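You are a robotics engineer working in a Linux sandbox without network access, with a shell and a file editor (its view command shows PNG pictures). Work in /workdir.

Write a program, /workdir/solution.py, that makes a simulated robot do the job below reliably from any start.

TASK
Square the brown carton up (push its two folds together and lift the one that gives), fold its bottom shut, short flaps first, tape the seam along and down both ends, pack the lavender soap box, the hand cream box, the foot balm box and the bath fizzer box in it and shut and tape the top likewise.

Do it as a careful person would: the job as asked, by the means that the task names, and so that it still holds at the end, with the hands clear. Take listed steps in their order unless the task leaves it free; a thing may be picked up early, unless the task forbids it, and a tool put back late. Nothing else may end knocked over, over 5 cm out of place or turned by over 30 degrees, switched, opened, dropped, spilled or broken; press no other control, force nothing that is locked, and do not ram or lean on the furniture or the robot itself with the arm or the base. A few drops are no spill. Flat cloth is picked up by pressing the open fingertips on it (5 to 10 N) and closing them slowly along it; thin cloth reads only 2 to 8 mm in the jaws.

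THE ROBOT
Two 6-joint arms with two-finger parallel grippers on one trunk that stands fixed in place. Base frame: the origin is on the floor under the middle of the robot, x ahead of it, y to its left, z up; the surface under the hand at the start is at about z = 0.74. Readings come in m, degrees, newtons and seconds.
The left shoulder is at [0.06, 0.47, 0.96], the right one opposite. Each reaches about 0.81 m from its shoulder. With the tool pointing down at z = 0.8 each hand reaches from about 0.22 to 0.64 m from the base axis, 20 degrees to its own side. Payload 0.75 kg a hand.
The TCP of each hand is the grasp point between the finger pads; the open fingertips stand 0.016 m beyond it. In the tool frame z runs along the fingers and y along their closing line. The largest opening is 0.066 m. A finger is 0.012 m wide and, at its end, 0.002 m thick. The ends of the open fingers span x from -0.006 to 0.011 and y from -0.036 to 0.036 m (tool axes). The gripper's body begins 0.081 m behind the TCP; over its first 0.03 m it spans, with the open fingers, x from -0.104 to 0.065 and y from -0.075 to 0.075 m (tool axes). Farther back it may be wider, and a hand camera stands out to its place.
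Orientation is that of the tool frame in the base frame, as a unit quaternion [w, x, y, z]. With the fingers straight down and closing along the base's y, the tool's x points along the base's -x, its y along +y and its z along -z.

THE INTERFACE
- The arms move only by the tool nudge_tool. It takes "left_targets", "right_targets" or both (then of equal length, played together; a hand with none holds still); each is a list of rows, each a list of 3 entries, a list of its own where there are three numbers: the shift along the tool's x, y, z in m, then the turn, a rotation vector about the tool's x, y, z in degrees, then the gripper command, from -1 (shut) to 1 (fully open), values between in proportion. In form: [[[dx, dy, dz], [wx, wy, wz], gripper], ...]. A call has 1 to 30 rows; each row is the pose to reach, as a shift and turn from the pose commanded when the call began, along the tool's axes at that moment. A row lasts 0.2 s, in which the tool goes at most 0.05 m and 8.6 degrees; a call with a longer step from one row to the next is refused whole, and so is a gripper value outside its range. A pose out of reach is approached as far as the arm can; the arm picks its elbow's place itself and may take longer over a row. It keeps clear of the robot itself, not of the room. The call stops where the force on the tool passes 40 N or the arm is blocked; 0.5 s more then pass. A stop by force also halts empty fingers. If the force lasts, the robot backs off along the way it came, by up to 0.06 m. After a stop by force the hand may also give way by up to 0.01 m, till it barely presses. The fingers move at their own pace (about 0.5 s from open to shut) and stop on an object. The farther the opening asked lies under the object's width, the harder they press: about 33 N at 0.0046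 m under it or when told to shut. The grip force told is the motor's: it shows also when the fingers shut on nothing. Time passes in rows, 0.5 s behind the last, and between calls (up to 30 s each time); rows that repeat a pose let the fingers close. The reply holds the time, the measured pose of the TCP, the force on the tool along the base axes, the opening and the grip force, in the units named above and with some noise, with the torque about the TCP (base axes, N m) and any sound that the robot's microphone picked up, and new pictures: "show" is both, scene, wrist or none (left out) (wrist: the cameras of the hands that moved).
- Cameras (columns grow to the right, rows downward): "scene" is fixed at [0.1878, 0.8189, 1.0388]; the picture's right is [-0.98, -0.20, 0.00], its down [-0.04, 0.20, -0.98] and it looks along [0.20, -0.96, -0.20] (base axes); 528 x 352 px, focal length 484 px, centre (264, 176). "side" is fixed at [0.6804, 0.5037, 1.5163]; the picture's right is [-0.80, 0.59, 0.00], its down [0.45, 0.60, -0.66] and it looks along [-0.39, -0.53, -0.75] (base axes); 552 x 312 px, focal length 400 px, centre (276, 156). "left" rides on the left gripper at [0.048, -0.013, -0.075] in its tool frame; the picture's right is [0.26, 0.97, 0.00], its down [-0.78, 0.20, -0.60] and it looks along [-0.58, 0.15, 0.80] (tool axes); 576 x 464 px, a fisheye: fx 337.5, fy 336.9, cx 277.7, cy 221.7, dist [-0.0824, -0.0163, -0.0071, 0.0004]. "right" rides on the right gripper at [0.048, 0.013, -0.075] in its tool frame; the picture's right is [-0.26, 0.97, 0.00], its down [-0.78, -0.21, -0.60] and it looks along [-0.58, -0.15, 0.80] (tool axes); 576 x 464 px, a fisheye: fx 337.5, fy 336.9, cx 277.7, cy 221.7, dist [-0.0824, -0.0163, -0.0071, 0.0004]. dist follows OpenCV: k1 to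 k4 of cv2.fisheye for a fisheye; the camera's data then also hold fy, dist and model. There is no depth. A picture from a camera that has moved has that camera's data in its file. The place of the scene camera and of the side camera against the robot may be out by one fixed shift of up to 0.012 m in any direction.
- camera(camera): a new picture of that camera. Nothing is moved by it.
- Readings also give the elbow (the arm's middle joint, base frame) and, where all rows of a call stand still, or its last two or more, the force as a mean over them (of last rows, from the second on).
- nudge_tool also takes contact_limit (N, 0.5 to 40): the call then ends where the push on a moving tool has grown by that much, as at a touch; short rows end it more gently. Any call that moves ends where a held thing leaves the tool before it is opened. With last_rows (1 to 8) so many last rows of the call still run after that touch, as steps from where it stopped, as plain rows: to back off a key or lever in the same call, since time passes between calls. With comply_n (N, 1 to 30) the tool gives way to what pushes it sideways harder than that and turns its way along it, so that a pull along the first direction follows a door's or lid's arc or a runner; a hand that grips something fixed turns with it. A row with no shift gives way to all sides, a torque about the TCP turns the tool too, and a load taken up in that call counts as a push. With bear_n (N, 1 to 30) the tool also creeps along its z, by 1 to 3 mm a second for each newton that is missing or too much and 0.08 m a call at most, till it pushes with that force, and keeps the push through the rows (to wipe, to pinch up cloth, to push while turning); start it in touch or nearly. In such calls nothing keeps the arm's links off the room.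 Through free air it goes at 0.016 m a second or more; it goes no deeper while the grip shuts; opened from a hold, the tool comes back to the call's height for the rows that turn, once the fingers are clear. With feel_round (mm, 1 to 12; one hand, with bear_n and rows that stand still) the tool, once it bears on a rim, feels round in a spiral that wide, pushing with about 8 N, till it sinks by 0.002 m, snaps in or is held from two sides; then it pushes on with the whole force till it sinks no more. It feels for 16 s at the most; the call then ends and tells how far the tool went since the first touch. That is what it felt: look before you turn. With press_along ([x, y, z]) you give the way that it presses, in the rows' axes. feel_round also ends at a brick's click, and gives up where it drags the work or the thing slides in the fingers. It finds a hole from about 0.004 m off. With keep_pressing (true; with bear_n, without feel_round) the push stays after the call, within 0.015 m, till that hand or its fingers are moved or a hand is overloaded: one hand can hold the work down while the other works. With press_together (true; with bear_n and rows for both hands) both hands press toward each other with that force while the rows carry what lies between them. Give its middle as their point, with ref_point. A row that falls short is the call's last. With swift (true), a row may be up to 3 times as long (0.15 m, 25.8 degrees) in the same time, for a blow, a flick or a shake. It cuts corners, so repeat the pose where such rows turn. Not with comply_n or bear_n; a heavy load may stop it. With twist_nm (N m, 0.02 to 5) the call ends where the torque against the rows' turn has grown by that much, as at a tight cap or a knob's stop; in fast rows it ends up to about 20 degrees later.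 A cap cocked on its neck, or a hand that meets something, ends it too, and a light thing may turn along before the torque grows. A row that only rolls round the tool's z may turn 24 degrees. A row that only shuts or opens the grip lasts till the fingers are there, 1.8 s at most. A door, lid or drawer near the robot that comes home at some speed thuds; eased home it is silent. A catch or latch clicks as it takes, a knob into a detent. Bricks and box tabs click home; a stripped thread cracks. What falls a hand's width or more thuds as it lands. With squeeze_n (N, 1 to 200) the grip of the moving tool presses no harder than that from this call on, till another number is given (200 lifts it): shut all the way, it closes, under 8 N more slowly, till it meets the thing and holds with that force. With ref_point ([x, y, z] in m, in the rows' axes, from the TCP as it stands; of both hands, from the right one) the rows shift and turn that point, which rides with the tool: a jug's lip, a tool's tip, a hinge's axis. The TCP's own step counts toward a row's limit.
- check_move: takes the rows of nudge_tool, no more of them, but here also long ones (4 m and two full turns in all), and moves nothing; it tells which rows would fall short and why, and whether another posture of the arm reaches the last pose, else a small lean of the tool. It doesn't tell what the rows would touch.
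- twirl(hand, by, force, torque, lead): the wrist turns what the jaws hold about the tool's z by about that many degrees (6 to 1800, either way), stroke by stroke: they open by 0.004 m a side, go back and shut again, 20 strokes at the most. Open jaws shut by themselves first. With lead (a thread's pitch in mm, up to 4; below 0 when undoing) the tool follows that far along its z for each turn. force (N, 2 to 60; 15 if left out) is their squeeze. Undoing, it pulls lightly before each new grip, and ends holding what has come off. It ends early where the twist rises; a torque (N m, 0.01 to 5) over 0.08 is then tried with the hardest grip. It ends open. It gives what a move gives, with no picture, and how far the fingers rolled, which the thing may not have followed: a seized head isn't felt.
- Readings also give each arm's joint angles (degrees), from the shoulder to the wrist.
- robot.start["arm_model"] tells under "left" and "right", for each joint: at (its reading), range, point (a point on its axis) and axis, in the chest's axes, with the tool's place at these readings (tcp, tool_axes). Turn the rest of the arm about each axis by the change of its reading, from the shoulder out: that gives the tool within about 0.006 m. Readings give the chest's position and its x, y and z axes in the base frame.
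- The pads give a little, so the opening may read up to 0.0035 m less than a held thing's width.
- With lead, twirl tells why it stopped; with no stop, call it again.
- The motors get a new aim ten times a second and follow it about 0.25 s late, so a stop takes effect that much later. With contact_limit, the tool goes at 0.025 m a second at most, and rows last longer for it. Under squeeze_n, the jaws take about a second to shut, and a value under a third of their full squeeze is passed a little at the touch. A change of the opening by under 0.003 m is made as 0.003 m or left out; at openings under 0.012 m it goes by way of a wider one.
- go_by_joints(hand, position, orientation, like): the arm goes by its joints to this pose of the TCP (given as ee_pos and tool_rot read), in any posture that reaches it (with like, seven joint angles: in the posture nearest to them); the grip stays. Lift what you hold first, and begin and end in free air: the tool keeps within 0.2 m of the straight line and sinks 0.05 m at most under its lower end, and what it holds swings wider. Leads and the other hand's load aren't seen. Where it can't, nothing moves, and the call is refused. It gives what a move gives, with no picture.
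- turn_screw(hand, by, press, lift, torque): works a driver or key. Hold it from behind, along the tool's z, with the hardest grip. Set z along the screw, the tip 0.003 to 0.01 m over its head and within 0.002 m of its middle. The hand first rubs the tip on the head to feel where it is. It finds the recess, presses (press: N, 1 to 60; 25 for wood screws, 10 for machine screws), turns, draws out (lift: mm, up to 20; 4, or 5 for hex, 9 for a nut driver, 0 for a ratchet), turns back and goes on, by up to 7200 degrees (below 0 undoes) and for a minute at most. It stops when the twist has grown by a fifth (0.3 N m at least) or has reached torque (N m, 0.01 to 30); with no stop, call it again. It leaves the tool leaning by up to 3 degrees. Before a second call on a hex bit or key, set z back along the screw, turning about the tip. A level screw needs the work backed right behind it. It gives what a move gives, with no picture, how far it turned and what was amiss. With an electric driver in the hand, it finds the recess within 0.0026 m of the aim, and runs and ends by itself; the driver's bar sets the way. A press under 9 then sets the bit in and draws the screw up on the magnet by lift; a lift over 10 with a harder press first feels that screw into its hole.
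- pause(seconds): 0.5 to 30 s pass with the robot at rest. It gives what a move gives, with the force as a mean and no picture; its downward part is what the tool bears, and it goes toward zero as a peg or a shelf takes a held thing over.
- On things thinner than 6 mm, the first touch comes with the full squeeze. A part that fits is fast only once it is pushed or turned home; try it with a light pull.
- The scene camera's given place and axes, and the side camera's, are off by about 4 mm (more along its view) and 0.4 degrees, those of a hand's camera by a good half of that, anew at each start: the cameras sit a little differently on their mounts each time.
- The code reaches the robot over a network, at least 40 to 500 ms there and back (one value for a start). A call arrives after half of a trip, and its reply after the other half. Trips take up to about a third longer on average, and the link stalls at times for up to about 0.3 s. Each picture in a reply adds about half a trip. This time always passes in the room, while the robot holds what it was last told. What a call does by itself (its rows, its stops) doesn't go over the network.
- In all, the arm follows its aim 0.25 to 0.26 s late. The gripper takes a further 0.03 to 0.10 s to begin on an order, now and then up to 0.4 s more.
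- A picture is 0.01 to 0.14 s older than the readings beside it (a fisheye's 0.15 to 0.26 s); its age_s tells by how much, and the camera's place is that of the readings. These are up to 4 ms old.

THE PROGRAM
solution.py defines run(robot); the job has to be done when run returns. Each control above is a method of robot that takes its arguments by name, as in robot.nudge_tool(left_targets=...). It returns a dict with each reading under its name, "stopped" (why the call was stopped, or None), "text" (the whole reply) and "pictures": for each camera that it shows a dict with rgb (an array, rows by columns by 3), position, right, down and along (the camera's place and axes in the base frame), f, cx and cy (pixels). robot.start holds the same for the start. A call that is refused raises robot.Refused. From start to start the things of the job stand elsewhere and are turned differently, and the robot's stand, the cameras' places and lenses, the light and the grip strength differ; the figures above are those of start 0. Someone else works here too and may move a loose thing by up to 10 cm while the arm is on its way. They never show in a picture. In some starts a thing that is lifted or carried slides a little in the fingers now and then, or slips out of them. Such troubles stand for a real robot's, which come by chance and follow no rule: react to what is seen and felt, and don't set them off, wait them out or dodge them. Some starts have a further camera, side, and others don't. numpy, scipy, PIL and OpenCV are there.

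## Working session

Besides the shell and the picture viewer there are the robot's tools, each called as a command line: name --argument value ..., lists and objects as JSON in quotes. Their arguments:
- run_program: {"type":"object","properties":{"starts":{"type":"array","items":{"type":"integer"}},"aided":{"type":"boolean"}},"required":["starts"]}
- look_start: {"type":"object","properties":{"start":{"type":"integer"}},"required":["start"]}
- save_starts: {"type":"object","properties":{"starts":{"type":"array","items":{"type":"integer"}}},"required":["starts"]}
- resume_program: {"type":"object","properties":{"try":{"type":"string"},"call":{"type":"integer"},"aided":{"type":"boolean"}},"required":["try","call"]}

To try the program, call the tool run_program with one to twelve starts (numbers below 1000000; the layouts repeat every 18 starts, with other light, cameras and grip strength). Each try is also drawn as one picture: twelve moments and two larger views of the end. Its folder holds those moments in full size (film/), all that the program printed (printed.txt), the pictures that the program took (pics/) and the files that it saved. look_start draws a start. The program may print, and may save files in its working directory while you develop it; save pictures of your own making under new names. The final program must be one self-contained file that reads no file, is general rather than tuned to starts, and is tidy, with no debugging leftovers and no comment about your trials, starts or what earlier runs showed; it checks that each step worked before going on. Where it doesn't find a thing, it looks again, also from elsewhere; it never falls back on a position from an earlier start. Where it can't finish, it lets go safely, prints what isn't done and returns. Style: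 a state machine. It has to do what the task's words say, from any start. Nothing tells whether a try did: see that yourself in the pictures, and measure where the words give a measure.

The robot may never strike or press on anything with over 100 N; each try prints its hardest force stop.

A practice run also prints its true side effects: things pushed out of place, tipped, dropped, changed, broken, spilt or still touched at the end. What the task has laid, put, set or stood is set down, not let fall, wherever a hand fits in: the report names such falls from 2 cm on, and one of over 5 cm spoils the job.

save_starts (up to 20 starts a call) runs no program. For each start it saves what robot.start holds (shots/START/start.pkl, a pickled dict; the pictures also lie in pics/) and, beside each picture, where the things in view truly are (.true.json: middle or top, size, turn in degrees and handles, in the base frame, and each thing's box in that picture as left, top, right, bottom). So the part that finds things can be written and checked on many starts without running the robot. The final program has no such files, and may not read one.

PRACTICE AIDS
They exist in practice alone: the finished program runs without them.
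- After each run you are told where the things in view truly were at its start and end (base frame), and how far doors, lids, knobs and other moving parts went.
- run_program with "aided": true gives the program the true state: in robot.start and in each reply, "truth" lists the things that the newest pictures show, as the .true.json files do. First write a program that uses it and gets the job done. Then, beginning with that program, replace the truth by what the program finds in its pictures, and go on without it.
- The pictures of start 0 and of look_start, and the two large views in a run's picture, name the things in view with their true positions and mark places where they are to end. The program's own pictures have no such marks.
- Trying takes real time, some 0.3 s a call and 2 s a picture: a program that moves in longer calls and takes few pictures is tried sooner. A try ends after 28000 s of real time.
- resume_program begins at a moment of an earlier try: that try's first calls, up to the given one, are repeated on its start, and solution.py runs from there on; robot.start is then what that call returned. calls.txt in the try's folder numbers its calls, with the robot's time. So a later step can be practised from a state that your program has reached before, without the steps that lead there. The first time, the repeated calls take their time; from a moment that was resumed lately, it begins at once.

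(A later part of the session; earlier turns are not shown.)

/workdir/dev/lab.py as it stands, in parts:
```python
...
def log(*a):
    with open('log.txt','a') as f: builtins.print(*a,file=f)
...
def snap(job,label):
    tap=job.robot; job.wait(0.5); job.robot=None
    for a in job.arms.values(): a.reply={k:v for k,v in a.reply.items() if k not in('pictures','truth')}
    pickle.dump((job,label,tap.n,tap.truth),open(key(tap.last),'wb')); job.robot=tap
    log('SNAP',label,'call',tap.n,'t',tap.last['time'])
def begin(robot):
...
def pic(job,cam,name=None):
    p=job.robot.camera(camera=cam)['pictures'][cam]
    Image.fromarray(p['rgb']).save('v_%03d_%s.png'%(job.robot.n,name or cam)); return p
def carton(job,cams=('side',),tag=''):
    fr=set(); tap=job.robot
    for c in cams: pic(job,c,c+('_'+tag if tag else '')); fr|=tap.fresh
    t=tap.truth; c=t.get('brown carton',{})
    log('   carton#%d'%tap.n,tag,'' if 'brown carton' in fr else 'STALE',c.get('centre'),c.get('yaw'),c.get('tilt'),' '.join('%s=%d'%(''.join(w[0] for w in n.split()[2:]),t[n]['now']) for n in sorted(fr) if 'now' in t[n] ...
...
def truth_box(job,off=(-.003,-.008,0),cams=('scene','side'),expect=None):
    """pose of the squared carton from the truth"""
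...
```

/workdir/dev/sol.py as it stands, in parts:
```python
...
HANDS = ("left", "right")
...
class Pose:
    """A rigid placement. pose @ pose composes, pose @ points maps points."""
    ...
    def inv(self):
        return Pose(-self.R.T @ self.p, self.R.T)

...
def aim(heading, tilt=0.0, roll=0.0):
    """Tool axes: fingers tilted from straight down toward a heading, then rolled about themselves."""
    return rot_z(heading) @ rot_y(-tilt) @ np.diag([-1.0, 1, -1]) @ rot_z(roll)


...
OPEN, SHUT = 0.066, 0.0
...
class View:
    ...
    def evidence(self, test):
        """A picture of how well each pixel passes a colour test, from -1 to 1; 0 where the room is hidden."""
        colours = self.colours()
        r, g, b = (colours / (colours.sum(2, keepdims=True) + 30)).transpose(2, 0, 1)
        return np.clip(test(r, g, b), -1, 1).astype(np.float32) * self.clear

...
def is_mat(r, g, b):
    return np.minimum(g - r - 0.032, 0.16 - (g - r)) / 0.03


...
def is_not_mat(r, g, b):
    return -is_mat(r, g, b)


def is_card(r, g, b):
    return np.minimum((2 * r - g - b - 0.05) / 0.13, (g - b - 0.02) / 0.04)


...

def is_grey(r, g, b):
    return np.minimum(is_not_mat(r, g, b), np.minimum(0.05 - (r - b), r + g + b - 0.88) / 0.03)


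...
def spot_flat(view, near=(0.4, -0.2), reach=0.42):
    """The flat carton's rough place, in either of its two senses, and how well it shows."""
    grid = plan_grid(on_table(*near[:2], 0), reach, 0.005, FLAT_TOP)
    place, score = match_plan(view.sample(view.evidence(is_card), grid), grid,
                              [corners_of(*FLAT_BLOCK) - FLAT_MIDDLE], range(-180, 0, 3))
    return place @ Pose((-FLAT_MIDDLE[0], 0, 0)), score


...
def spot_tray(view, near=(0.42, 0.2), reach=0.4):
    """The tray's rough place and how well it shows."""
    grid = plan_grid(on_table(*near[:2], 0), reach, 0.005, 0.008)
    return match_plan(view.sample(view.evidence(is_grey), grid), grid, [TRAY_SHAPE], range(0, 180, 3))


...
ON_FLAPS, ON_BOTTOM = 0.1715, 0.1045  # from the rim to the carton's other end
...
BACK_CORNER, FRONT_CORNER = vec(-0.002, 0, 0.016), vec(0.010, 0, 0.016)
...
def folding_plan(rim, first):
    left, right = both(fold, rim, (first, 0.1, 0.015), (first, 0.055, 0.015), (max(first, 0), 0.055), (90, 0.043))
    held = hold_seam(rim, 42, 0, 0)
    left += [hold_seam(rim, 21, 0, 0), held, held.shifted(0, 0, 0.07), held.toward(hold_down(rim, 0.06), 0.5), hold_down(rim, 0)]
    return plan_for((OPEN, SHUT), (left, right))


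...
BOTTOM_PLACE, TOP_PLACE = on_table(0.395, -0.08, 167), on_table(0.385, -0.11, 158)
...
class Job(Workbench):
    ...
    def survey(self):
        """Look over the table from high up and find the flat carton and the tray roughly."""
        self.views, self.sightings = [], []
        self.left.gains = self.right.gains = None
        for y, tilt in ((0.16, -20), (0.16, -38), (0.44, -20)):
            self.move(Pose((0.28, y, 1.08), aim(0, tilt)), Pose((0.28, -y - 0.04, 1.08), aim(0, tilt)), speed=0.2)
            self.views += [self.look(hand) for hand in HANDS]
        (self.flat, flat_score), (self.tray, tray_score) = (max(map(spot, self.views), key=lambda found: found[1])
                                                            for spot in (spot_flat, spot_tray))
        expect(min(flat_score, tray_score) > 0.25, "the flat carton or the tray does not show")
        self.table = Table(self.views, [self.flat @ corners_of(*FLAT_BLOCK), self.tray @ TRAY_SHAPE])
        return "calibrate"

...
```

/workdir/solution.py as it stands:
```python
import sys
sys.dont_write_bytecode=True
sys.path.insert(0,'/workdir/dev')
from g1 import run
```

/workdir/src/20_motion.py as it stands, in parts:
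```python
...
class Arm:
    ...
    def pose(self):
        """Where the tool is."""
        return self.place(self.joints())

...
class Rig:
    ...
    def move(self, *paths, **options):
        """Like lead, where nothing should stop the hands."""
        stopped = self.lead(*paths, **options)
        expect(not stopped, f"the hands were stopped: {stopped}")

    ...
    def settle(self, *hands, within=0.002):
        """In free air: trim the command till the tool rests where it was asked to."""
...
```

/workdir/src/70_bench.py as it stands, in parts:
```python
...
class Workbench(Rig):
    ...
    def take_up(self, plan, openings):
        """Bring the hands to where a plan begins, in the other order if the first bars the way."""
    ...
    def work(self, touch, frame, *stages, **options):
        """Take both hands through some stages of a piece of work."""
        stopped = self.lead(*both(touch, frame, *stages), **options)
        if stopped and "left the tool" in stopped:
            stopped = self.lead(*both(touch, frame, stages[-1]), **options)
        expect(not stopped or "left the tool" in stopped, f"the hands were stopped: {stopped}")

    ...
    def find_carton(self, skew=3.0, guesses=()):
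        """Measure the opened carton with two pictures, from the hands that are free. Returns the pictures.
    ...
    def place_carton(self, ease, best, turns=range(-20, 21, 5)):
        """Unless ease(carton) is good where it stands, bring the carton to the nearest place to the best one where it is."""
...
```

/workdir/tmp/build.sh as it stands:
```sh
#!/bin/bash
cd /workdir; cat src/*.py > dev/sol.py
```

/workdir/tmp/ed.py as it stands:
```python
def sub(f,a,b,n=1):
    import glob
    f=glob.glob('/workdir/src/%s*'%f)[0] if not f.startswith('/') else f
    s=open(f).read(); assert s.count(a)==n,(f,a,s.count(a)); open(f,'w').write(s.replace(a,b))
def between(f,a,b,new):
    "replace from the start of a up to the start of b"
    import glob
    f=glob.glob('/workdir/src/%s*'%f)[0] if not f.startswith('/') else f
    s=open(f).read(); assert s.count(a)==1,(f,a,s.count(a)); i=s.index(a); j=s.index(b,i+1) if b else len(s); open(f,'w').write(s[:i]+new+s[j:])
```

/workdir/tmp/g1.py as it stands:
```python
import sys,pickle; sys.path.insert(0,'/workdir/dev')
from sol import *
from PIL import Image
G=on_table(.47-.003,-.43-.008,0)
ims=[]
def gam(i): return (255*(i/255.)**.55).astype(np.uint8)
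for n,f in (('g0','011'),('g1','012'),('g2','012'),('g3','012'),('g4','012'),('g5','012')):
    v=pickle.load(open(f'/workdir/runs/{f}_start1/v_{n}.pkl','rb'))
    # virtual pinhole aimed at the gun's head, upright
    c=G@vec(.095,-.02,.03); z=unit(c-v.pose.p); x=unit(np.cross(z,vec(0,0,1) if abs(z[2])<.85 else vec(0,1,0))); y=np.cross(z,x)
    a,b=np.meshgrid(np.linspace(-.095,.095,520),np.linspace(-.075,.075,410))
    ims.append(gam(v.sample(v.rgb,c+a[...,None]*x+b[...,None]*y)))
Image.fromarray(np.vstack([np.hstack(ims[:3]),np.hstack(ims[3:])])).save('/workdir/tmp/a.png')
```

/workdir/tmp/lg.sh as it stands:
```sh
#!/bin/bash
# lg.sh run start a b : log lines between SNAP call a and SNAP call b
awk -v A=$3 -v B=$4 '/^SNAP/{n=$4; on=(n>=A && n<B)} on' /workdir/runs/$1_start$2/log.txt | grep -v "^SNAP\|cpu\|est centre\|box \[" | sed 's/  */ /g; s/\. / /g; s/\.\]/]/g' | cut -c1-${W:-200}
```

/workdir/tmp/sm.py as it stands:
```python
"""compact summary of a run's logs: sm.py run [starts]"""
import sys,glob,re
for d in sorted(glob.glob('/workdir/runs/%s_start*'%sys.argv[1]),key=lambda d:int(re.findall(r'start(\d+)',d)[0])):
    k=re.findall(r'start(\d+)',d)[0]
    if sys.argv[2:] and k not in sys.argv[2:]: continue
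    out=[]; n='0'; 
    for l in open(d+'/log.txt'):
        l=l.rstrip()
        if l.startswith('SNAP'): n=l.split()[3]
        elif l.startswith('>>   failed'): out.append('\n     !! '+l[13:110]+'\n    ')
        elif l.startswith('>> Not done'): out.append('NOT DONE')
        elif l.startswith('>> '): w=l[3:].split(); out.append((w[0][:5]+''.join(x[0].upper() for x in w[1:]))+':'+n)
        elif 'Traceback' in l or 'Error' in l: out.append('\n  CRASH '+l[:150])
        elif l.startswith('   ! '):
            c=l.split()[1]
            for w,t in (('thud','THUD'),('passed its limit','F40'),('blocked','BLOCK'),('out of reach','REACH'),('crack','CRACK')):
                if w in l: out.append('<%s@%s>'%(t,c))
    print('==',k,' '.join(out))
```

```bash
cd /workdir/tmp && grep -n "is_grey\|is_card\b" ../src/*.py | cut -c1-150; cat > e1.py <<'E'
from ed import *
sub('30_', '''def is_grey(r, g, b):
    return np.minimum(is_not_mat(r, g, b), np.minimum(0.05 - (r - b), r + g + b - 0.88) / 0.03)
''', '''def is_flat_carton(r, g, b):
    """1 for card, -1 for the table top, 0 for all else."""
    return np.clip(3 * is_card(r, g, b), 0, 1) - np.clip(is_mat(r, g, b), 0, 1)


def is_tray(r, g, b):
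    """1 for pale grey, -1 for the table top and for card, 0 for all else."""
    pale = np.minimum((0.09 - np.abs(r - b)) / 0.03, (r + g + b - 0.92) / 0.015)
    return np.clip(pale, 0, 1) - np.clip(np.maximum(is_mat(r, g, b), is_card(r, g, b)), 0, 1)
''')
sub('40_', "view.evidence(is_card)", "view.evidence(is_flat_carton)")
sub('40_', "view.evidence(is_grey)", "view.evidence(is_tray)")
sub('80_', '''        for y, tilt in ((0.16, -20), (0.16, -38), (0.44, -20)):
            self.move(Pose((0.28, y, 1.08), aim(0, tilt)), Pose((0.28, -y - 0.04, 1.08), aim(0, tilt)), speed=0.2)
''', '''        aside = (0, -0.06, 0.05)[(self.visits["survey"] - 1) % 3]
        for *ys, tilt in ((0.16, -0.2, -20), (0.08, -0.2, -38), (0.44, -0.48, -20)):
            self.move(*[Pose((0.28, y + aside, 1.08), aim(0, tilt)) for y in ys], speed=0.2)
''')
E
python3 e1.py; cd .. && bash tmp/build.sh; grep -n "spot_tray\|spot_flat" src/*.py | cut -c1-170; cat src/61_touches.py
```

```text
../src/30_camera.py:104:def is_card(r, g, b):
../src/30_camera.py:126:def is_grey(r, g, b):
../src/40_flat.py:35:    place, score = match_plan(view.sample(view.evidence(is_card), grid), grid,
../src/40_flat.py:86:    return match_plan(view.sample(view.evidence(is_grey), grid), grid, [TRAY_SHAPE], range(0, 180, 3))
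../src/60_carton.py:70:        x, share, count = fit_outline(views, is_card, lambda x: varied(x).parts(), spread)
../src/60_carton.py:78:        images = [cv2.blur(view.evidence(is_card), (7, 7)) for view in views]
../src/60_carton.py:93:        return (inside * view.evidence(is_card)).mean()
src/40_flat.py:32:def spot_flat(view, near=(0.4, -0.2), reach=0.42):
src/40_flat.py:66:    guess = spot_flat(view, near @ FLAT_MIDDLE, 0.31)[0]
src/40_flat.py:83:def spot_tray(view, near=(0.42, 0.2), reach=0.4):
src/40_flat.py:91:    guess = spot_tray(view, near.p, 0.28)[0]
src/70_bench.py:153:        guess = max((spot_tray(view, self.tray.p, 0.3) for view in views), key=lambda found: found[1])[0]
src/80_job.py:44:                                                            for spot in (spot_flat, spot_tray))


# ------------------------------------------------------------ the touches
# Each function gives the touch of one hand in one piece of work, for some stage of that work. A plan is a list of
# (hand, points of the hand, poses): the poses that the work takes a hand through, for finding a place to do it in.

BACK_CORNER, FRONT_CORNER = vec(-0.002, 0, 0.016), vec(0.010, 0, 0.016)
SIDE = {"left": -1, "right": 1}


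def both(touch, frame, *stages):
    return [[touch(frame, hand, *stage) for stage in stages] for hand in HANDS]


def plan_for(openings, paths):
    return [(hand, hand_points(opening), path) for hand, opening, path in zip(HANDS, openings, paths)]


def foremost(R, direction):
    """The corner of a fingertip that meets a surface first."""
    return max((BACK_CORNER, FRONT_CORNER), key=lambda corner: (R @ corner) @ direction)


def dragging(way, point, R):
    """A shut hand comes down on a point of a thing and takes it along a way."""
    spots = [place @ point for place in way]
    return ([Touch(Pose(), FINGERTIP, R, spots[0] + (0, 0, height)) for height in (0.065, 0.008, 0)]
            + [Touch(Pose(), FINGERTIP, R, b, 4 * unit(b - a + 1e-9)) for a, b in zip(spots, spots[1:])])


# Squaring, in the flat carton's frame. `near` is where the left hand has found the near fold.

def backstop(flat, x, z, push=0, press=0):
    """The left fingertips behind the near fold."""
    return Touch(flat, (0.004, -0.002, 0.016), aim(0, 41, -90), (x, 0, z), (push, 0, -press))


def poke(flat, x, z, push=0, press=0):
    """The right fingertips against the far fold."""
    return Touch(flat, BACK_CORNER, aim(180, 36), (x, 0, z), (-push, 0, -press))


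def far_fold(near, angle):
    """The far fold's x and z when the end walls stand at an angle."""
    return vec(near + LENGTH, BOARD) + WIDTH * np.array(cos_sin(angle))


def lift_fold(flat, near, angle, force):
    at = far_fold(near, angle)
    return poke(flat, *at, *force * unit(at - (near, BOARD)))


UPPER_FINGER = vec(0.004, 0.034, 0.016)


def straddle(flat, near, angle, push=0, press=0, back=0.0, up=0.0):
    """The right hand astride the far fold, one finger on top of the carton."""
    x, z = far_fold(near, angle) + (back - np.interp(angle, (68, 90), (0.071, 0.058)), BOARD + up)
    return Touch(flat, UPPER_FINGER, aim(180, 22, 90), (x, 0, z), (-push, 0, -press))


def squaring_plan(flat):
    left = [backstop(flat, x, z) for x, z in ((-0.109, 0.04), (-0.112, 0.003), (-0.085, 0.003), (-0.16, 0.09))]
    right = [poke(flat, 0.248, 0.04), poke(flat, 0.25, 0.007)] + [lift_fold(flat, -0.09, a, 0) for a in (30, 60, 90, 35)]
    return plan_for((SHUT, OPEN), (left, right))


def straightening_plan(flat, first):
    left = [backstop(flat, x, z) for x, z in ((-0.125, 0.03), (NEAR_FOLD, 0.003), (-0.16, 0.09))]
    right = [straddle(flat, NEAR_FOLD, first, back=0.025, up=0.05)] + [straddle(flat, NEAR_FOLD, a) for a in (first, 94, 115, 136)]
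    return plan_for((SHUT, OPEN), (left, right))


SWING_BEND = -15


def swinging_up(carton, goal):
    """The rims through which the lying carton swings up to stand at a place, bottom upward."""
    axle = vec(0, 0, -BODY[2] / 2)
    shift, turn = (goal.p - carton.rim @ axle) * (1, 1, 0), wrap(goal.yaw - carton.rim.yaw)
    rims = [tumbled(carton, axle, rot_z(t * turn) @ carton.rim.R @ rot_x(-90 * t), 0.015).shifted(t * shift)
            for t in np.linspace(0, 1, 8)[1:]]
    return [carton.rim] + rims + [rims[-1].shifted(0, 0, -0.017)]


def pinching_plans(carton, hands, flaps, rims, bend=0):
    """The ways to take the carton by a flap and lead it through some rims. The flap may be bent at first."""
    back, blocks = Pose((0, 0, -0.036)), carton.blocks()
    for lean, k, roll, hand in product((15, -15, 0, -30, 30, -42, 42), flaps, (180, 0), hands):
        path = [rim @ carton.pinch(k, lean, roll, part) for rim, part in zip(rims, np.linspace(bend, 0, len(rims)))]
        if all(block.distance(path[0] @ HAND_BODY) > 0.01 for block in blocks):
            yield [(hand, hand_points(OPEN), [path[0] @ back] + path + [path[-1] @ back])]


# The flaps, in the rim's frame, which has its x toward the robot and so its y toward the robot's right.

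def crease(carton, hand, angle, radius, opening, off=0.0, force=0):
    """One finger pushes a short flap in; the other stays outside the wall, so that shutting them creases it."""
    end, (c, s) = -SIDE[hand], cos_sin(angle)
    lean, aside = (18, 0.02) if max(carton.angles[::2]) < -45 else (10, -0.018)
    R, normal = aim(90 + 90 * end, np.interp(angle, (0, 90), (10, 5)), 90) @ rot_y(-lean), vec(end * c, 0, s)
    at = vec(end * (LENGTH / 2 - radius * s), aside * np.sign(R[1, 0]), radius * c - BOARD) + (0.0045 + off) * normal
    return Touch(carton.rim, (0, -end * np.sign(R[0, 1]) * opening / 2, 0.016), R, at, -force * normal)


def creasing_plan(carton):
    return plan_for((0.054, 0.054), both(crease, carton, (0, 0.08, 0.054, 0.012), (0, 0.055, 0.054), (90, 0.04, 0.054),
                                         (150, 0.035, 0.02)))


def fold(rim, hand, angle, radius, off=0.0, force=0):
    """The fingertips push a long flap over from its outer side."""
    side, (c, s) = SIDE[hand], cos_sin(angle)
    R, normal = aim(90 if side < 0 else -55, np.interp(angle, (-80, -20), (60, 42))), vec(0, side * c, s)
    if side > 0:
        radius = min(radius, np.interp(angle, (45, 90), (0.1, 0.035)))
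    at = vec(0.062 if side < 0 else 0.035, side * (WIDTH / 2 - radius * s), radius * c) + (BOARD + off) * normal
    return Touch(rim, foremost(R, -normal), R, at, -force * normal)


def hold_seam(rim, twist, tip, force):
    """The open left hand turns about one fingertip till the other stands on the second long flap."""
    R, finger = rot_z(twist) @ rot_y(-tip) @ aim(90, 42), vec(0, 0.034, 0)
    point = FRONT_CORNER + finger * (tip > 0)
    return Touch(rim, point, R, vec(0.028, -0.027, BOARD) + R @ (point - FRONT_CORNER - finger), (0, 0, -force))


def hold_down(rim, height, force=0):
    """The left hand on the carton's edge, beside the way of the tape gun."""
    return Touch(rim, FRONT_CORNER, aim(90, 48), (0, -0.06, BOARD + height), (0, 0, -force))


def folding_plan(rim, first):
    left, right = both(fold, rim, (first, 0.1, 0.015), (first, 0.055, 0.015), (max(first, 0), 0.055), (90, 0.043))
    held = hold_seam(rim, 42, 0, 0)
    left += [hold_seam(rim, 21, 0, 0), held, held.shifted(0, 0, 0.07), held.toward(hold_down(rim, 0.06), 0.5), hold_down(rim, 0)]
    return plan_for((OPEN, SHUT), (left, right))


def spread(rim, hand, angle, radius=0.05, off=0.0, force=0):
    """The fingertips push a long flap outward from its inner side."""
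    side, (c, s) = SIDE[hand], cos_sin(angle)
    normal = vec(0, side * c, -s)
    corner = BACK_CORNER + (0.012 * np.clip((angle - 90) / 30, 0, 1), 0, 0)
    at = vec(0, side * (WIDTH / 2 + radius * s), radius * c) - (0.001 + off) * normal
    return Touch(rim, corner, aim(-90 * side, 15, 180), at, force * normal)


def spreading_plan(rim):
    return plan_for((OPEN, OPEN), both(spread, rim, (0, 0.105, 0.012), (0,), (90,), (150,)))


FLIP_AXLE = vec(0, 0, -0.0425)


def flipped(carton, angle, lift):
    return tumbled(carton, FLIP_AXLE, carton.rim.R @ rot_y(-angle), lift)


def flip(carton, hand, angle, lift, gap=0.0, force=0):
    """The carton is squeezed between the hands; it turns on the left fingertip as the right hand rolls.

    The right fingertips grip only while they stand nearly square to the wall, so that hand tilts no sooner than the table demands."""
    side, rim = SIDE[hand], flipped(carton, angle, lift)
    if hand == "left":
        rim, R = placed(FLIP_AXLE, carton.rim.R, rim @ FLIP_AXLE), aim(90, 60)
    else:
        tilt = np.interp((rim @ FLIP_AXLE)[2] - TABLE, (0.046, 0.054, 0.066, 0.1), (26, 18, 14, 6))
        R = np.array([[0.0, -1, 0], [0, 0, -1], [1, 0, 0]]) @ rot_z(30) @ rot_y(tilt)
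    return Touch(rim, BACK_CORNER, R, FLIP_AXLE + (0, side * (BODY[1] + gap), 0), (0, -side * force, 0))


def flipping_plan(carton, first=0):
    return plan_for((SHUT, OPEN), both(flip, carton, (first, 0, 0.03), *[(a, 0.02) for a in range(first, 181, 45)], (180, 0, 0.04)))


def carrying_plan(carton, rims):
    """Squeezed as for turning over, the carton is led through some rims."""
    stages = ([(rims[0], 0, 0.03, 0), (rims[0], 0, 0, 0), (rims[0], 0, 0, 8)] + [(rim, 0.004, 0, 8) for rim in rims]
              + [(rims[-1], 0, 0, 8), (rims[-1], 0, 0.04, 0)])
    return plan_for((SHUT, OPEN), [[flip(carton.at(rim), hand, 0, *stage) for rim, *stage in stages] for hand in HANDS])
```

```bash
cd /workdir && sed -n 60,266p src/20_motion.py; cat dev/g1.py; cat dev/cfg.py; cat tmp/use.sh
```

```text
        return self.reply[self.hand + "_width"]

    @property
    def force(self):
        return np.array(self.reply[self.hand + "_ft_force"])

    def has_grip(self):
        """Whether there is still something between the fingers."""
        return self.width > 0.012

    def miss(self, touch):
        """From where a touch should be to where that point of the tool is."""
        return self.pose @ touch.point - touch.at

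    def slopes(self, q, point):
        """How a point of the tool moves with each joint, in m a radian."""
        return np.array([self.place(q + e) @ point - self.place(q) @ point for e in 0.01 * np.eye(6)]) / np.radians(0.01)

    def give(self, q, force, point):
        """How far the soft joints have to be overdriven to push with this force at a point of the tool."""
        return self.slopes(q, point) @ force / JOINT_STIFFNESS

    def stiffness(self, point):
        """The force it takes to displace a point of the tool, in N a metre."""
        slopes = self.slopes(self.q, point)
        return np.linalg.inv(slopes.T @ (np.radians(1 / JOINT_STIFFNESS)[:, None] * slopes))

    def lack(self, force):
        """How much harder to press down for this force. Near its shoulder, more of the arm's reading is friction."""
        reach = np.linalg.norm((self.target.p - SHOULDER[self.hand])[:2])
        return np.clip((force + np.interp(reach, (0.3, 0.6), (6, 0)) - self.force[2]) / 1.35, -12, 6)

    def pushing(self, pose):
        """The pose to ask for so that the tool pushes as a touch demands."""
        q = self.solve(pose, self.q) if isinstance(pose, Touch) else None
        return pose if q is None else self.place(q + self.give(q, pose.force, pose.point))

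    def lag(self, q):
        """How far the joints are expected to rest from their command, by weight and friction."""
        shoulder, elbow = gravity_load(self.hand, q)
        sag = vec(0, 0.14 * shoulder - 0.5, 0.1 * elbow - 0.3, 0.1, 0.1, 0)
        friction = vec(0.08, 0.2 + 0.08 * abs(shoulder), 0.28, 0.25, 0.2, 0.2)
        return sag - friction * self.drift

    def turn(self, change):
        """Note which way the joints go. A trim outlasts neither a reversal nor a long way."""
        drift = np.clip(self.drift + change / 0.3, -1, 1)
        self.trim, self.drift = self.trim * np.exp(-0.7 * np.abs(drift - self.drift) - np.abs(change).max() / 30), drift

    def command(self, q):
        """The pose to send so that the joints come to q. It steps over a straight wrist, on which a row would stall."""
        self.turn(q - self.q)
        self.q = q
        sent = q - self.errors[:6] - self.lag(q) + self.trim
        sent[4] = np.copysign(max(abs(sent[4]), 1.5), sent[4])
        return forward(self.hand, sent)

    def astray(self):
        """Whether the tool is farther from its command than soft joints can explain."""
        distance, angle = self.read_pose().gap(self.sent)
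        return distance > 0.07 or angle > 14

    def halted(self, sent):
        """Take over the pose at which a call was stopped. A stop also lets an idle arm go slack."""
        self.sent, self.unsure = sent, True
        q = inverse(self.hand, self.sent, self.read_joints())
        q = (self.read_joints() if q is None else q) + self.errors[:6] - self.trim
        self.q = q + self.lag(q)


class Rig:
    """The two arms and their cameras."""

    def __init__(self, robot):
        self.robot = robot
        self.arms = {hand: Arm(hand, robot.start) for hand in HANDS}
        self.left, self.right = self.arms["left"], self.arms["right"]
        self.heard = ""

    def call(self, name, **arguments):
        reply = getattr(self.robot, name)(**arguments)
        for arm in self.arms.values():
            if arm.hand + "_ee_pos" in reply:
                arm.reply = reply
        self.heard += " ".join(re.findall(r"heard:( .*)", reply["text"]))
        return reply

    def wait(self, seconds=0.5):
        self.call("pause", seconds=seconds)

    def look(self, hand):
        """A picture from a hand's camera, taken when the hand has come to rest."""
        self.wait()
        return View(self.call("camera", camera=hand)["pictures"][hand], self.arms[hand])

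    def play(self, tracks, **options):
        """Run rows of (joints, opening) for one or both hands. Returns why it stopped, or None."""
        arms = [self.arms[hand] for hand in tracks]
        poses, openings = [[arm.sent for arm in arms]], [None]
        for row in zip(*tracks.values()):
            last, new = poses[-1], [arm.command(q) for arm, (q, _) in zip(arms, row)]
            count = int(np.max([np.array(a.gap(b)) / LONGEST_ROW for a, b in zip(last, new)])) + 1
            poses += [[a.toward(b, (i + 1) / count) for a, b in zip(last, new)] for i in range(count)]
            openings += [[opening for _, opening in row]] * count
        first, leeway = 0, 0.02
        while first < len(poses) - 1:
            paths, rows = list(zip(*poses[first:first + 29])), {}
            for arm, path, widths in zip(arms, paths, zip(*openings[first + 1:first + 29])):
                steps = [path[0].inv() @ pose for pose in path[1:]]
                rows[arm.hand + "_targets"] = [[s.p.tolist(), to_rotvec(s.R).tolist(), float(np.clip(2 * w / OPEN - 1, -1, 1))]
                                               for s, w in zip(steps, widths)]
                arm.opening = widths[-1]
            reply = self.call("nudge_tool", **rows, **options)
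            stopped, short = reply["stopped"], re.search(r"\(row (\d+):.*? short by ([\d.]+) m and ([\d.]+)", reply["text"])
            count = int(short.group(1)) if short else len(paths[0]) - 1
            first += count
            leeway -= max(float(short.group(2)), 0.004 * float(short.group(3)), 0.004) if short else 0
            for arm, path in zip(arms, paths):
                arm.sent = self.stopped_at(arm, path, reply["text"]) if stopped else path[count]
                if arm.astray():
                    arm.sent, leeway = arm.read_pose(), -1
                arm.unsure |= bool(short)
            if stopped or leeway < 0:
                for arm in self.arms.values() if stopped else arms:
                    arm.halted(arm.sent if arm in arms else arm.read_pose())
                return stopped or FELL_SHORT
        return None

    @staticmethod
    def stopped_at(arm, poses, text):
        """The commanded pose after a stop: the measured one, or the point on the rows' line nearest to it."""
        here = arm.read_pose()
        row = re.search(r"in row (\d+)", text)
        if "on the row's line" not in text or not row:
            return here
        poses, nearest = poses[:int(row.group(1)) + 1], []
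        for a, b in zip(poses, poses[1:]):
            step = b.p - a.p
            nearest.append(a.toward(b, np.clip((here.p - a.p) @ step / (step @ step + 1e-12), 0, 1)))
        return min(nearest, key=lambda pose: np.linalg.norm(pose.p - here.p))

    def anchor(self, hand):
        """In free air: if the commanded pose is in doubt, as after a stop, command the present one outright."""
        arm = self.arms[hand]
        if not arm.unsure and np.all(np.array(arm.pose.gap(arm.target)) < (0.028, 3.5)):
            return
        q = arm.joints()
        if q[2] < STRETCHED_ELBOW:
            q += (0, -12, 20, 0, -8, 0)
        pose, like = arm.command(q), np.insert((q - arm.errors[:6]) * JOINT_SIGN[hand], 2, 0)
        with suppress(self.robot.Refused):
            self.call("go_by_joints", hand=hand, position=pose.p.tolist(), like=like.tolist(),
                      orientation=np.roll(Rotation.from_matrix(pose.R).as_quat(), 1).tolist())
            arm.sent, arm.unsure = pose, False

    def move(self, *paths, **options):
        """Like lead, where nothing should stop the hands."""
        stopped = self.lead(*paths, **options)
        expect(not stopped, f"the hands were stopped: {stopped}")

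    def lead(self, left=None, right=None, speed=0.12, turn=30.0, hold=0, opening=None, **options):
        """Straight lines through poses (one, or a list) for one or both hands, in step. Returns why they stopped, or None."""
        paths = {hand: list(map(self.arms[hand].pushing, path if isinstance(path, list) else [path]))
                 for hand, path in zip(HANDS, (left, right)) if path is not None}
        tracks = {hand: [] for hand in paths}
        last = {hand: self.arms[hand].target for hand in paths}
        for k in range(max(map(len, paths.values()))):
            goal = {hand: path[min(k, len(path) - 1)] for hand, path in paths.items()}
            distance, angle = np.max([last[hand].gap(goal[hand]) for hand in paths], axis=0)
            count = max(1, int(np.ceil(max(distance / min(speed * ROW_TIME, ROW_SHIFT * 0.8),
                                           angle / min(turn * ROW_TIME, ROW_TURN)) - 1e-3)))
            for hand, track in tracks.items():
                arm = self.arms[hand]
                for i in range(count):
                    q = arm.solve(last[hand].toward(goal[hand], (i + 1) / count), track[-1][0] if track else arm.q)
                    if joint_margin(q - arm.errors[:6] if q is not None else None) < 0:
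                        raise Trouble(f"the {hand} hand cannot reach {np.round(goal[hand].p, 3)}")
                    track.append((q, arm.opening if opening is None else opening))
            last = goal
        return self.play({hand: track + track[-1:] * hold for hand, track in tracks.items()}, **options)

    def swing(self, hand, postures):
        """Go by the joints through these postures."""
        arm, track = self.arms[hand], []
        for last, q in zip([arm.q] + postures, postures):
            fine = [arm.place(between) for between in np.linspace(last, q, 9)]
            distance, angle = 8 * np.max([a.gap(b) for a, b in zip(fine, fine[1:])], axis=0)
            straight = np.abs(np.linspace(last[4], q[4], 50) - arm.errors[4]).min() < 4
            rows = max(distance / (ROW_SHIFT * 0.8), angle / ROW_TURN, np.abs(q - last).max() / 8, 1) * (1.5 if straight else 1)
            track += list(np.linspace(last, q, 1 + int(np.ceil(rows)))[1:])
        return self.play({hand: [(q, arm.opening) for q in track]})

    def grip(self, hand, opening, hold=4, **options):
        return self.play({hand: [(self.arms[hand].q, opening)] * hold}, **options)

    def settle(self, *hands, within=0.002):
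        """In free air: trim the command till the tool rests where it was asked to."""
        for _ in range(4):
            off = [self.arms[hand] for hand in hands]
            off = [arm for arm in off if np.any(np.array(arm.pose.gap(arm.target)) > (within, 1.0))]
            if not off:
                return
            for arm in off:
                change, trim = arm.q - arm.joints(), arm.trim
                arm.turn(change * (np.abs(change) > 0.1))
                arm.trim = np.clip(trim + 0.8 * change, -2.5, 2.5)
            self.play({arm.hand: [(arm.q, arm.opening)] * 2 for arm in off})
"""run the real states with logging; settings in dev/cfg.py"""
from lab import *
import cfg, traceback
J=None
def wrap_method(cls,name,after):
    f=getattr(cls,name)
    def g(*a,**k):
        r=f(*a,**k); after(r,*a,**k); return r
    setattr(cls,name,g)
def draw(view,parts,name):
    im=np.ascontiguousarray(view.rgb).copy()
    for p in outline(view,parts)[1]: cv2.circle(im,(int(p[0]),int(p[1])),1,(255,0,0),-1)
    Image.fromarray(im).save(name)
def fitted(r,c,views,*a,**k):
    n=J.robot.n
    log('   fit#%d'%n,r[0].rim.p,'yaw %.1f skew %.1f'%(r[0].rim.yaw,r[0].skew),np.round(r[0].angles),'share %.2f n %d'%r[1:],'moved',np.round(1e3*(r[0].rim.p-c.rim.p)[:2]))
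    if not os.path.exists('fit_%03d.pkl'%n): pickle.dump((c,views,J.robot.truth),open('fit_%03d.pkl'%n,'wb'))
    for v in views: draw(v,r[0].parts(),'f_%03d_%s.png'%(n,v.hand))
def packed(job):
    t=job.robot.truth; U=cfg.true_rim(job)
    for n in BOXES:
        if n not in job.boxes and n in t: log('   ',n,'in carton',np.round(1e3*(U.inv()@np.array(t[n]['centre'])-(0,0,FLOOR))),'yaw %.0f'%wrap(t[n]['yaw']-U.yaw),'tilt',t[n].get('tilt'))
def things(job,tag):
    tap=job.robot; cams=[c for c in ('side','scene') if c in CAMS]
    pic(job,'scene',tag); t=tap.truth; fr=tap.fresh
    if job.carton is None and job.flat is not None:
        F=true_flat(job); log('   flat true',F.p,'%.1f'%F.yaw,'est-true',np.round((job.flat.p-F.p)*1e3),'%.1f'%(job.flat.yaw-F.yaw))
    elif job.carton is not None:
        try: truth_box(job,off=(0,0,0),cams=cams)
        except Exception as e: log('   no truth box',e)
        c=job.carton; log('   est centre',c.rim@vec(0,0,-.0505),'yaw %.1f skew %.1f'%(c.rim.yaw,c.skew),np.round(c.angles))
    if tag=='set_box' and not job.boxes: packed(job)
    if tag in ('take_stock','clear_tray','return_tray','spread_flaps','look_again'):
        g=t['grey gift tray']; log('   tray true',g['centre'],g['yaw'],'est-true',np.round((job.tray.p-g['centre'])*1e3))
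        for n,p in job.boxes.items(): log('   ',n,t[n]['centre'],t[n]['yaw'],np.round((p.p-t[n]['centre'])[:2]*1e3),'%.0f'%(wrap(4*(p.yaw-t[n]['yaw']))/4))
def run(robot):
    global J,CAMS
    J,label=begin(robot); J.robot.verbose=cfg.VERBOSE
    CAMS=getattr(J,'cams',None) or list(robot.start['pictures']); J.cams=CAMS
    wrap_method(Carton,'search',fitted)
    def init(s,*a):
        Exception.__init__(s,*a); log('   TROUBLE',*a,[f.name for f in traceback.extract_stack() if 'sol.py' in f.filename][-5:]); st(J)
    Trouble.__init__=init
    if hasattr(cfg,'hook'): cfg.hook(J,globals())
    state=getattr(cfg,'FROM',None) or label or 'survey'; first=True
    try:
        while state and (first or state not in cfg.UNTIL):
            if not first: snap(J,state)
            first=False; t0=time.process_time(); was=state
            state=J.step(state); log('   cpu %.1f'%(time.process_time()-t0))
            if was not in ('survey','fetch_gun','tape','pick_box') or state=='draw_back':
                try: things(J,was)
                except Exception as e: log('   things failed',repr(e))
        if state: snap(J,state)
    except Exception: log(traceback.format_exc())
from lab import *
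VERBOSE=True
UNTIL=[]
EACH='run'
def true_rim(J):
    t=J.robot.truth; W=[np.array(t['brown carton'+w]['centre']) for w in ('',' back wall',' left wall',' right wall')]
    yaw=bearing(W[3]-W[2]); yaw+=180*(abs(wrap(yaw-J.carton.rim.yaw))>90)
    return Pose(np.mean(W,0)+(0,0,.0505),rot_z(yaw))
def gun_truth(J):
    t=J.robot.truth.get('tape gun')
    if 'tape gun' not in J.robot.fresh: return ''
    g=J.right.pose@(J.stroke.hold if getattr(J,"stroke",None) else GUN_HOLD).inv(); d=unit(np.array(t['centre'])-t['handles'][0]); m=g.R@unit(vec(.093,.018,0))
    w=np.cross(m,d); R=Rotation.from_rotvec(w).as_matrix()@g.R; U=true_rim(J)
    roller=U.inv()@(t['centre']+R@(ROLLER-(0,0,.029)))
    return 'TRUE %s rot %s th %.1f'%(np.round(1e3*roller),np.round(np.degrees(g.R.T@w)[1:],1),-np.degrees(np.arcsin((U.R.T@d)[1])))
def tape_pics(J):
    U=J.carton.rim
    for k,(hand,pts) in enumerate((('right',block_points((-.105,-.03,-.05),(-.06,.03,0))),('right',block_points((.06,-.03,-.05),(.105,.03,0))))):
        arm=J.arms[hand]; J.grip(hand,OPEN,2); P=viewing_postures(J.space(hand),U@pts,(.16,.3),150,.9)
        sg=-1 if k==0 else 1
        q=max(P,key=lambda q:sg*unit(U.inv()@(arm.place(q)@arm.lens.mount.p)-(sg*.1,0,0))[0]); J.travel(hand,q); v=J.look(hand)
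        grid=np.stack(np.meshgrid(np.arange(-.08,.08,.0005),np.arange(-.07,.21,.0005)),-1); y,s=grid[...,0],grid[...,1]
        G=np.stack([sg*np.where(s<0,.1035,.1035-s),y,np.where(s<0,s+.0035,.0035)],-1)
        im=v.sample(v.rgb,U@G).transpose(1,0,2).copy(); im[:8,::20]=(0,0,255); im[:16,140]=(255,0,0)
        Image.fromarray(np.clip(255*(im/255.)**.75,0,255).astype(np.uint8)).save('t_%03d_%s.png'%(J.robot.n,'far' if k==0 else 'near'))
def hook(J,G):
    def after(r,t,*a,**k):
        pic(J,'scene')
        log('#%d'%J.robot.n,np.round(t.aim*(1e3,1e3,1e3,1,1,1,1,1)).astype(int),'err',np.round(1e3*t.error()).astype(int),'w %.1f'%(1e3*t.arm.width),'G%.0f'%t.arm.reply['right_gripper_force'],'F',np.round(t.rim.R.T@t.arm.force).astype(int),gun_truth(J))
    G['wrap_method'](Stroke,'follow',after)
    G['wrap_method'](Job,'return_gun',lambda *a:(J.park('left'),tape_pics(J)))
    import sol
    mh=sol.measure_hold
    def mh2(v,t):
        r=mh(v,t); Image.fromarray(v.rgb).save('h_%03d.png'%J.robot.n); log('   hold',r and round(min(np.arange(-.005,.025,.0004),key=lambda h:gun_hold(h).gap(r)[1])*1e3,1),'w %.1f'%(1e3*J.right.width)); return r
    sol.measure_hold=mh2
    sure=sol.is_sure
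    def logged(place,score,expected,within):
        r=sure(place,score,expected,within)
        log('   match %.2f'%score,'gap %.0f'%(1e3*place.gap(expected)[0]) if place is not None and expected is not None else '',bool(r)); return r
    sol.is_sure=logged
#!/bin/bash
printf "import sys\nsys.dont_write_bytecode=True\nsys.path.insert(0,'/workdir/dev')\nfrom $1 import run\n" > /workdir/solution.py
```

```bash
cd /workdir && cat dev/lab.py; python3 tmp/sm.py 102 44; bash tmp/lg.sh 102 44 245 290 | cut -c1-220
```

```text
"""dev harness: call counting, truth log, snapshots for resume_program"""
import pickle, builtins, os, time
import numpy as np
import sol
from sol import *
from PIL import Image
np.set_printoptions(precision=3,suppress=True,linewidth=170)
def log(*a):
    with open('log.txt','a') as f: builtins.print(*a,file=f)
def say(*a):
    import sys,traceback
    log('>>',*a); e=sys.exc_info()[1]
    if e is not None and not isinstance(e,Trouble): log('BUG',traceback.format_exc())
class Tap:
    def __init__(s,robot):
        s._r=robot; s.start=robot.start; s.Refused=robot.Refused; s.n=0; s.truth={}; s.fresh=set(); s.last=robot.start; s.verbose=True
        s.take(robot.start)
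    def take(s,r):
        if r.get('pictures') and 'truth' in r:
            s.truth.update({t['name']:t for t in r['truth']}); s.fresh={t['name'] for t in r['truth']}
        if 'right_ee_pos' in r: s.last=r
    def __getattr__(s,name):
        f=getattr(s._r,name)
        def g(**kw):
            s.n+=1
            try: r=f(**kw)
            except s.Refused as e:
                log('   REFUSED',s.n,name,e); raise
            s.take(r)
            if name!='camera' and getattr(s,'job',None) and not r.get('stopped'):
                with open('rec.txt','a') as f_:
                    for h,a in s.job.arms.items():
                        old=a.reply; a.reply=r; qr=a.read_joints(); a.reply=old; qs=inverse(h,a.sent,qr)
                        if qs is not None: builtins.print(s.n,int(h=='right'),*np.round(np.r_[qs,qr,r[h+'_ft_force'],r[h+'_ft_torque'],a.drift,a.trim,a.q-a.errors[:6],name=='pause'],3),file=f_)
            if name!='camera':
                extra=[l for l in r['text'].split('\n') if l.strip() and not l.startswith(('time','left_','right_','chest','left joints allow','right joints allow','stops so far'))]
                if extra and s.verbose: log('   !',s.n,' | '.join(extra)[:330])
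            return r
        return g
def key(r): return '/workdir/snaps/%.1f_%s.pkl'%(r['time'],'_'.join('%.3f'%x for x in list(r['right_ee_pos'])+list(r['left_ee_pos'])))
def nearest(r):
    import glob
    me=np.r_[r['time']*.002,r['right_ee_pos'],r['left_ee_pos']]
    def d(f):
        v=np.array([float(x) for x in os.path.basename(f)[:-4].split('_')]); v[0]*=.002
        return round(np.abs(v-me).max()/.0015),-os.path.getmtime(f)
    f=min(glob.glob('/workdir/snaps/*.pkl'),key=d); assert d(f)[0]<3,(f,d(f)); return f
def snap(job,label):
    tap=job.robot; job.wait(0.5); job.robot=None
    for a in job.arms.values(): a.reply={k:v for k,v in a.reply.items() if k not in('pictures','truth')}
    pickle.dump((job,label,tap.n,tap.truth),open(key(tap.last),'wb')); job.robot=tap
    log('SNAP',label,'call',tap.n,'t',tap.last['time'])
def begin(robot):
    tap=Tap(robot); sol.print=say
    if robot.start.get('time',0)>0:
        job,label,tap.n,tr=pickle.load(open(nearest(robot.start),'rb')); tap.truth={**tr,**tap.truth}; job.robot=tap
        for a in job.arms.values(): a.reply=robot.start
        for k,v in dict(creased=None,heard='',gun_home=None,failures=Counter(),to_do=[SQUARING]*(label in('survey','calibrate','take_stock','clear_tray','align_flat','sight_flat','open_flat','straighten','stand_up'))+[BOTTOM]*(job.carton is None or job.carton.depth==ON_FLAPS and label!='turn_over')+list(job.boxes or [])+[TOP,GUN_BACK,TRAY_BACK]).items(): job.__dict__.setdefault(k,v)
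        for a in job.arms.values(): a.__dict__.setdefault('source',(job.gun_home or job.gun)@GUN_GRASP if job.gun else None)
        for a in job.arms.values(): a.__dict__.setdefault('unsure',False)
        pass
        if label=='pack': label='pick_box'
        if job.gun_home is None: job.gun_home=job.gun
        log('resumed',label,tap.n); tap.job=job; return job,label
    tap.job=Job(tap); return tap.job,None
def st(job,tag=''):
    log('#%d t=%.1f %s'%(job.robot.n,job.robot.last['time'],tag),*['%s e%s %.1f° F%s w%.1f'%(h[0],np.round((a.pose.p-a.target.p)*1e3,1),a.pose.gap(a.target)[1],np.round(a.force,1),a.width*1e3) for h,a in job.arms.items()])
def pic(job,cam,name=None):
    p=job.robot.camera(camera=cam)['pictures'][cam]
    Image.fromarray(p['rgb']).save('v_%03d_%s.png'%(job.robot.n,name or cam)); return p
def carton(job,cams=('side',),tag=''):
    fr=set(); tap=job.robot
    for c in cams: pic(job,c,c+('_'+tag if tag else '')); fr|=tap.fresh
    t=tap.truth; c=t.get('brown carton',{})
    log('   carton#%d'%tap.n,tag,'' if 'brown carton' in fr else 'STALE',c.get('centre'),c.get('yaw'),c.get('tilt'),' '.join('%s=%d'%(''.join(w[0] for w in n.split()[2:]),t[n]['now']) for n in sorted(fr) if 'now' in t[n]))
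def keep(view,name):
    Image.fromarray(view.rgb).save('v_%s.png'%name); pickle.dump(view,open('v_%s.pkl'%name,'wb'))
def true_flat(job):
    i=job.robot.truth['brown carton inside']
    return on_table(*i['top'][:2],i['yaw'])@Pose((0,.045,0))
def steps(job,state,until=None):
    """run the state machine with a snapshot before each state"""
    first=True
    while state is not None and state!=until:
        if not first: snap(job,state)
        first=False; t0=time.process_time()
        state=job.step(state); log('   cpu %.1f'%(time.process_time()-t0))
    if state is not None: snap(job,state)
    return state
def truth_things(job,off=(-.003,-.008,0)):
    t=job.robot.truth; job.things={}
    for a in job.arms.values():
        if not hasattr(a,'load'): a.load=np.zeros((0,3))
    for n,x in t.items():
        if 'size' in x and 'centre' in x and 'brown' not in n:
            fr=Pose(np.array(x['centre'])+off,rot_z(x['yaw'])); h=np.array(x['size'])/2
            if 'leaflet' in n:
                job.things[n]=[Block(fr@Pose((0,-h[1],-h[2]),rot_x(-32)),(-h[0],0,0),(h[0],.2,.32))]
            else: job.things[n]=[Block(fr,-h,h)]
def truth_box(job,off=(-.003,-.008,0),cams=('scene','side'),expect=None):
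    """pose of the squared carton from the truth"""
    if expect is not None and type(job.robot._r).__name__=='Fake': return expect
    seen={}
    for c in cams:
        job.robot.camera(camera=c); seen.update({n:job.robot.truth[n] for n in job.robot.fresh})
    P={n[13:] or 'front wall':np.array(x['centre'])+off for n,x in seen.items() if n.startswith('brown') and 'centre' in x}
    M={'front wall':(0,.0717,0),'back wall':(0,-.0717,0),'left wall':(-.1017,0,0),'right wall':(.1017,0,0)}
    A=[M[n] for n in M if n in P]; B=[P[n] for n in M if n in P]
    for w in ('front','back','left','right'):
        for e,sg in (('top',1),('bottom',-1)):
            n='brown carton %s %s flap'%(w,e)
            if n in seen and 'pivot' in seen[n]:
                m=np.array(M[w+' wall']); A.append(m*(.07/.0717 if w in('front','back') else .1/.1017)+(0,0,sg*(.0505 if w in('front','back') else .047))); B.append(np.array(seen[n]['pivot'])+off)
    A,B=np.array(A),np.array(B); R=Rotation.align_vectors(B-B.mean(0),A-A.mean(0))[0].as_matrix(); box=Pose(B.mean(0)-R@A.mean(0),R)
    log('   box#%d'%job.robot.n,box.p,'yaw %.1f'%box.yaw,'up',box.R[2],'rms %.1f'%(1e3*np.std(box@A-B)),' '.join('%s=%d'%(''.join(w[0] for w in n.split()[2:]),x['now']) for n,x in sorted(seen.items()) if 'now' in x))
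    return box
== 44 surve:0 calib:16 takeS:93 clearT:95 alignF:116 sightF:127 openF:158 strai:183 standU:205 foldSF:222 foldLF:252 
     !! the left hand is not on the flaps
     drawB:296 lookA:304 foldLF:321 
     !! the left hand is not on the flaps
     drawB:361 lookA:369 foldLF:380 
     !! the left hand is not on the flaps
     drawB:427 lookA:435 foldLF:446 
     !! the left hand is not on the flaps
     giveU:487 <THUD@500> NOT DONE
>> fold long flaps
 fit#262 [ 0.402 -0.094 0.911] yaw 104.0 skew 2.7 [ 0 83 1 77] share 0.56 n 479 moved [ 2 -3]
 fit#278 [ 0.39 -0.086 0.911] yaw 167.1 skew 2.4 [ 3 93 -3 77] share 0.51 n 402 moved [-5 -6]
 fit#284 [ 0.391 -0.085 0.911] yaw 167.2 skew 2.6 [ 4 87 -2 82] share 0.60 n 383 moved [-4 -5]
 TROUBLE the left hand is not on the flaps ['step', 'fold_long_flaps', 'expect']
#292 t=631.2 l e[ 0 1 -7.2] 0.5° F[ 0 -0.2 1.6] w66.0 r e[-1.9 0.4 -1.9] 0.5° F[1.9 1.1 4.4] w0.0
>> failed: the left hand is not on the flaps
 box#295 [ 0.365 -0.168 0.861] yaw -9.2 up [-0.001 0 -1 ] rms 1.4 bbf=1 btf=0 bw=92 fbf=73 ftf=2 lbf=100 ltf=0 lw=87 rbf=96 rw=87
```

```bash
cd /workdir && grep -n "def work" -A6 src/70_bench.py; grep -n "def take_up" -A22 src/70_bench.py; cat > dev/h1.py <<'E'
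"""the long flaps, step by step"""
from lab import *
import cfg, traceback
def show(J,rim,tag):
    cams=[c for c in ('side','scene') if c in J.cams]
    for c in cams: pic(J,c,c+'_'+tag)
    box=truth_box(J,off=(0,0,0),cams=cams)
    log('  ',tag,*['%s tip%s F%s'%(h[0],np.round(1e3*(rim.inv()@(a.pose@FRONT_CORNER))),np.round(rim.R.T@a.force,1)) for h,a in J.arms.items()],'box in rim',np.round(1e3*(rim.inv()@box.p)))
def run(robot):
    J,label=begin(robot); self=J
    try:
        self.find_carton()
        if self.carton.depth == ON_FLAPS:
            self.place_carton(self.closing_ease, BOTTOM_PLACE)
        snap(J,'fold_long_flaps')
        rim, first = self.carton.rim, min(*self.carton.angles[::2], 0) - 5
        log(rim.p,rim.yaw,self.carton.angles,self.carton.skew)
        self.take_up(folding_plan(rim, first), (OPEN, SHUT))
        self.work(fold, rim, (first, 0.055, 0.015), speed=0.06)
        self.settle(*HANDS, within=0.003)
        show(J,rim,'down')
        for angle in np.linspace(first + 10, 90, 8):
            self.work(fold, rim, (angle, np.interp(angle, (35, 90), (0.055, 0.043)), 0, np.interp(angle, (-60, 35, 90), (0, 4, 8))), speed=0.05)
            show(J,rim,'a%d'%angle)
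    except Exception: log(traceback.format_exc())
E
bash tmp/use.sh h1
```

```text
97:    def work(self, touch, frame, *stages, **options):
98-        """Take both hands through some stages of a piece of work."""
99-        stopped = self.lead(*both(touch, frame, *stages), **options)
100-        if stopped and "left the tool" in stopped:
101-            stopped = self.lead(*both(touch, frame, stages[-1]), **options)
102-        expect(not stopped or "left the tool" in stopped, f"the hands were stopped: {stopped}")
103-
78:    def take_up(self, plan, openings):
79-        """Bring the hands to where a plan begins, in the other order if the first bars the way."""
80-        starts = [(hand, poses, opening) for (hand, _, poses), opening in zip(plan, openings)]
81-        self.go(*starts[0])
82-        for second in starts[1:]:
83-            try:
84-                self.go(*second, alone=False)
85-            except Trouble:
86-                self.park(starts[0][0])
87-                self.go(*second)
88-                self.go(*starts[0], alone=False)
89-
90-    def park(self, hand):
91-        self.go(hand, [PARKED[hand]])
92-
93-    def rise(self, *hands, height=0.06):
94-        """Stop pressing and go straight up."""
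95-        self.move(**{hand: [self.arms[hand].pose, self.arms[hand].pose.shifted(0, 0, height)] for hand in hands}, speed=0.08)
96-
97-    def work(self, touch, frame, *stages, **options):
98-        """Take both hands through some stages of a piece of work."""
99-        stopped = self.lead(*both(touch, frame, *stages), **options)
100-        if stopped and "left the tool" in stopped:
```

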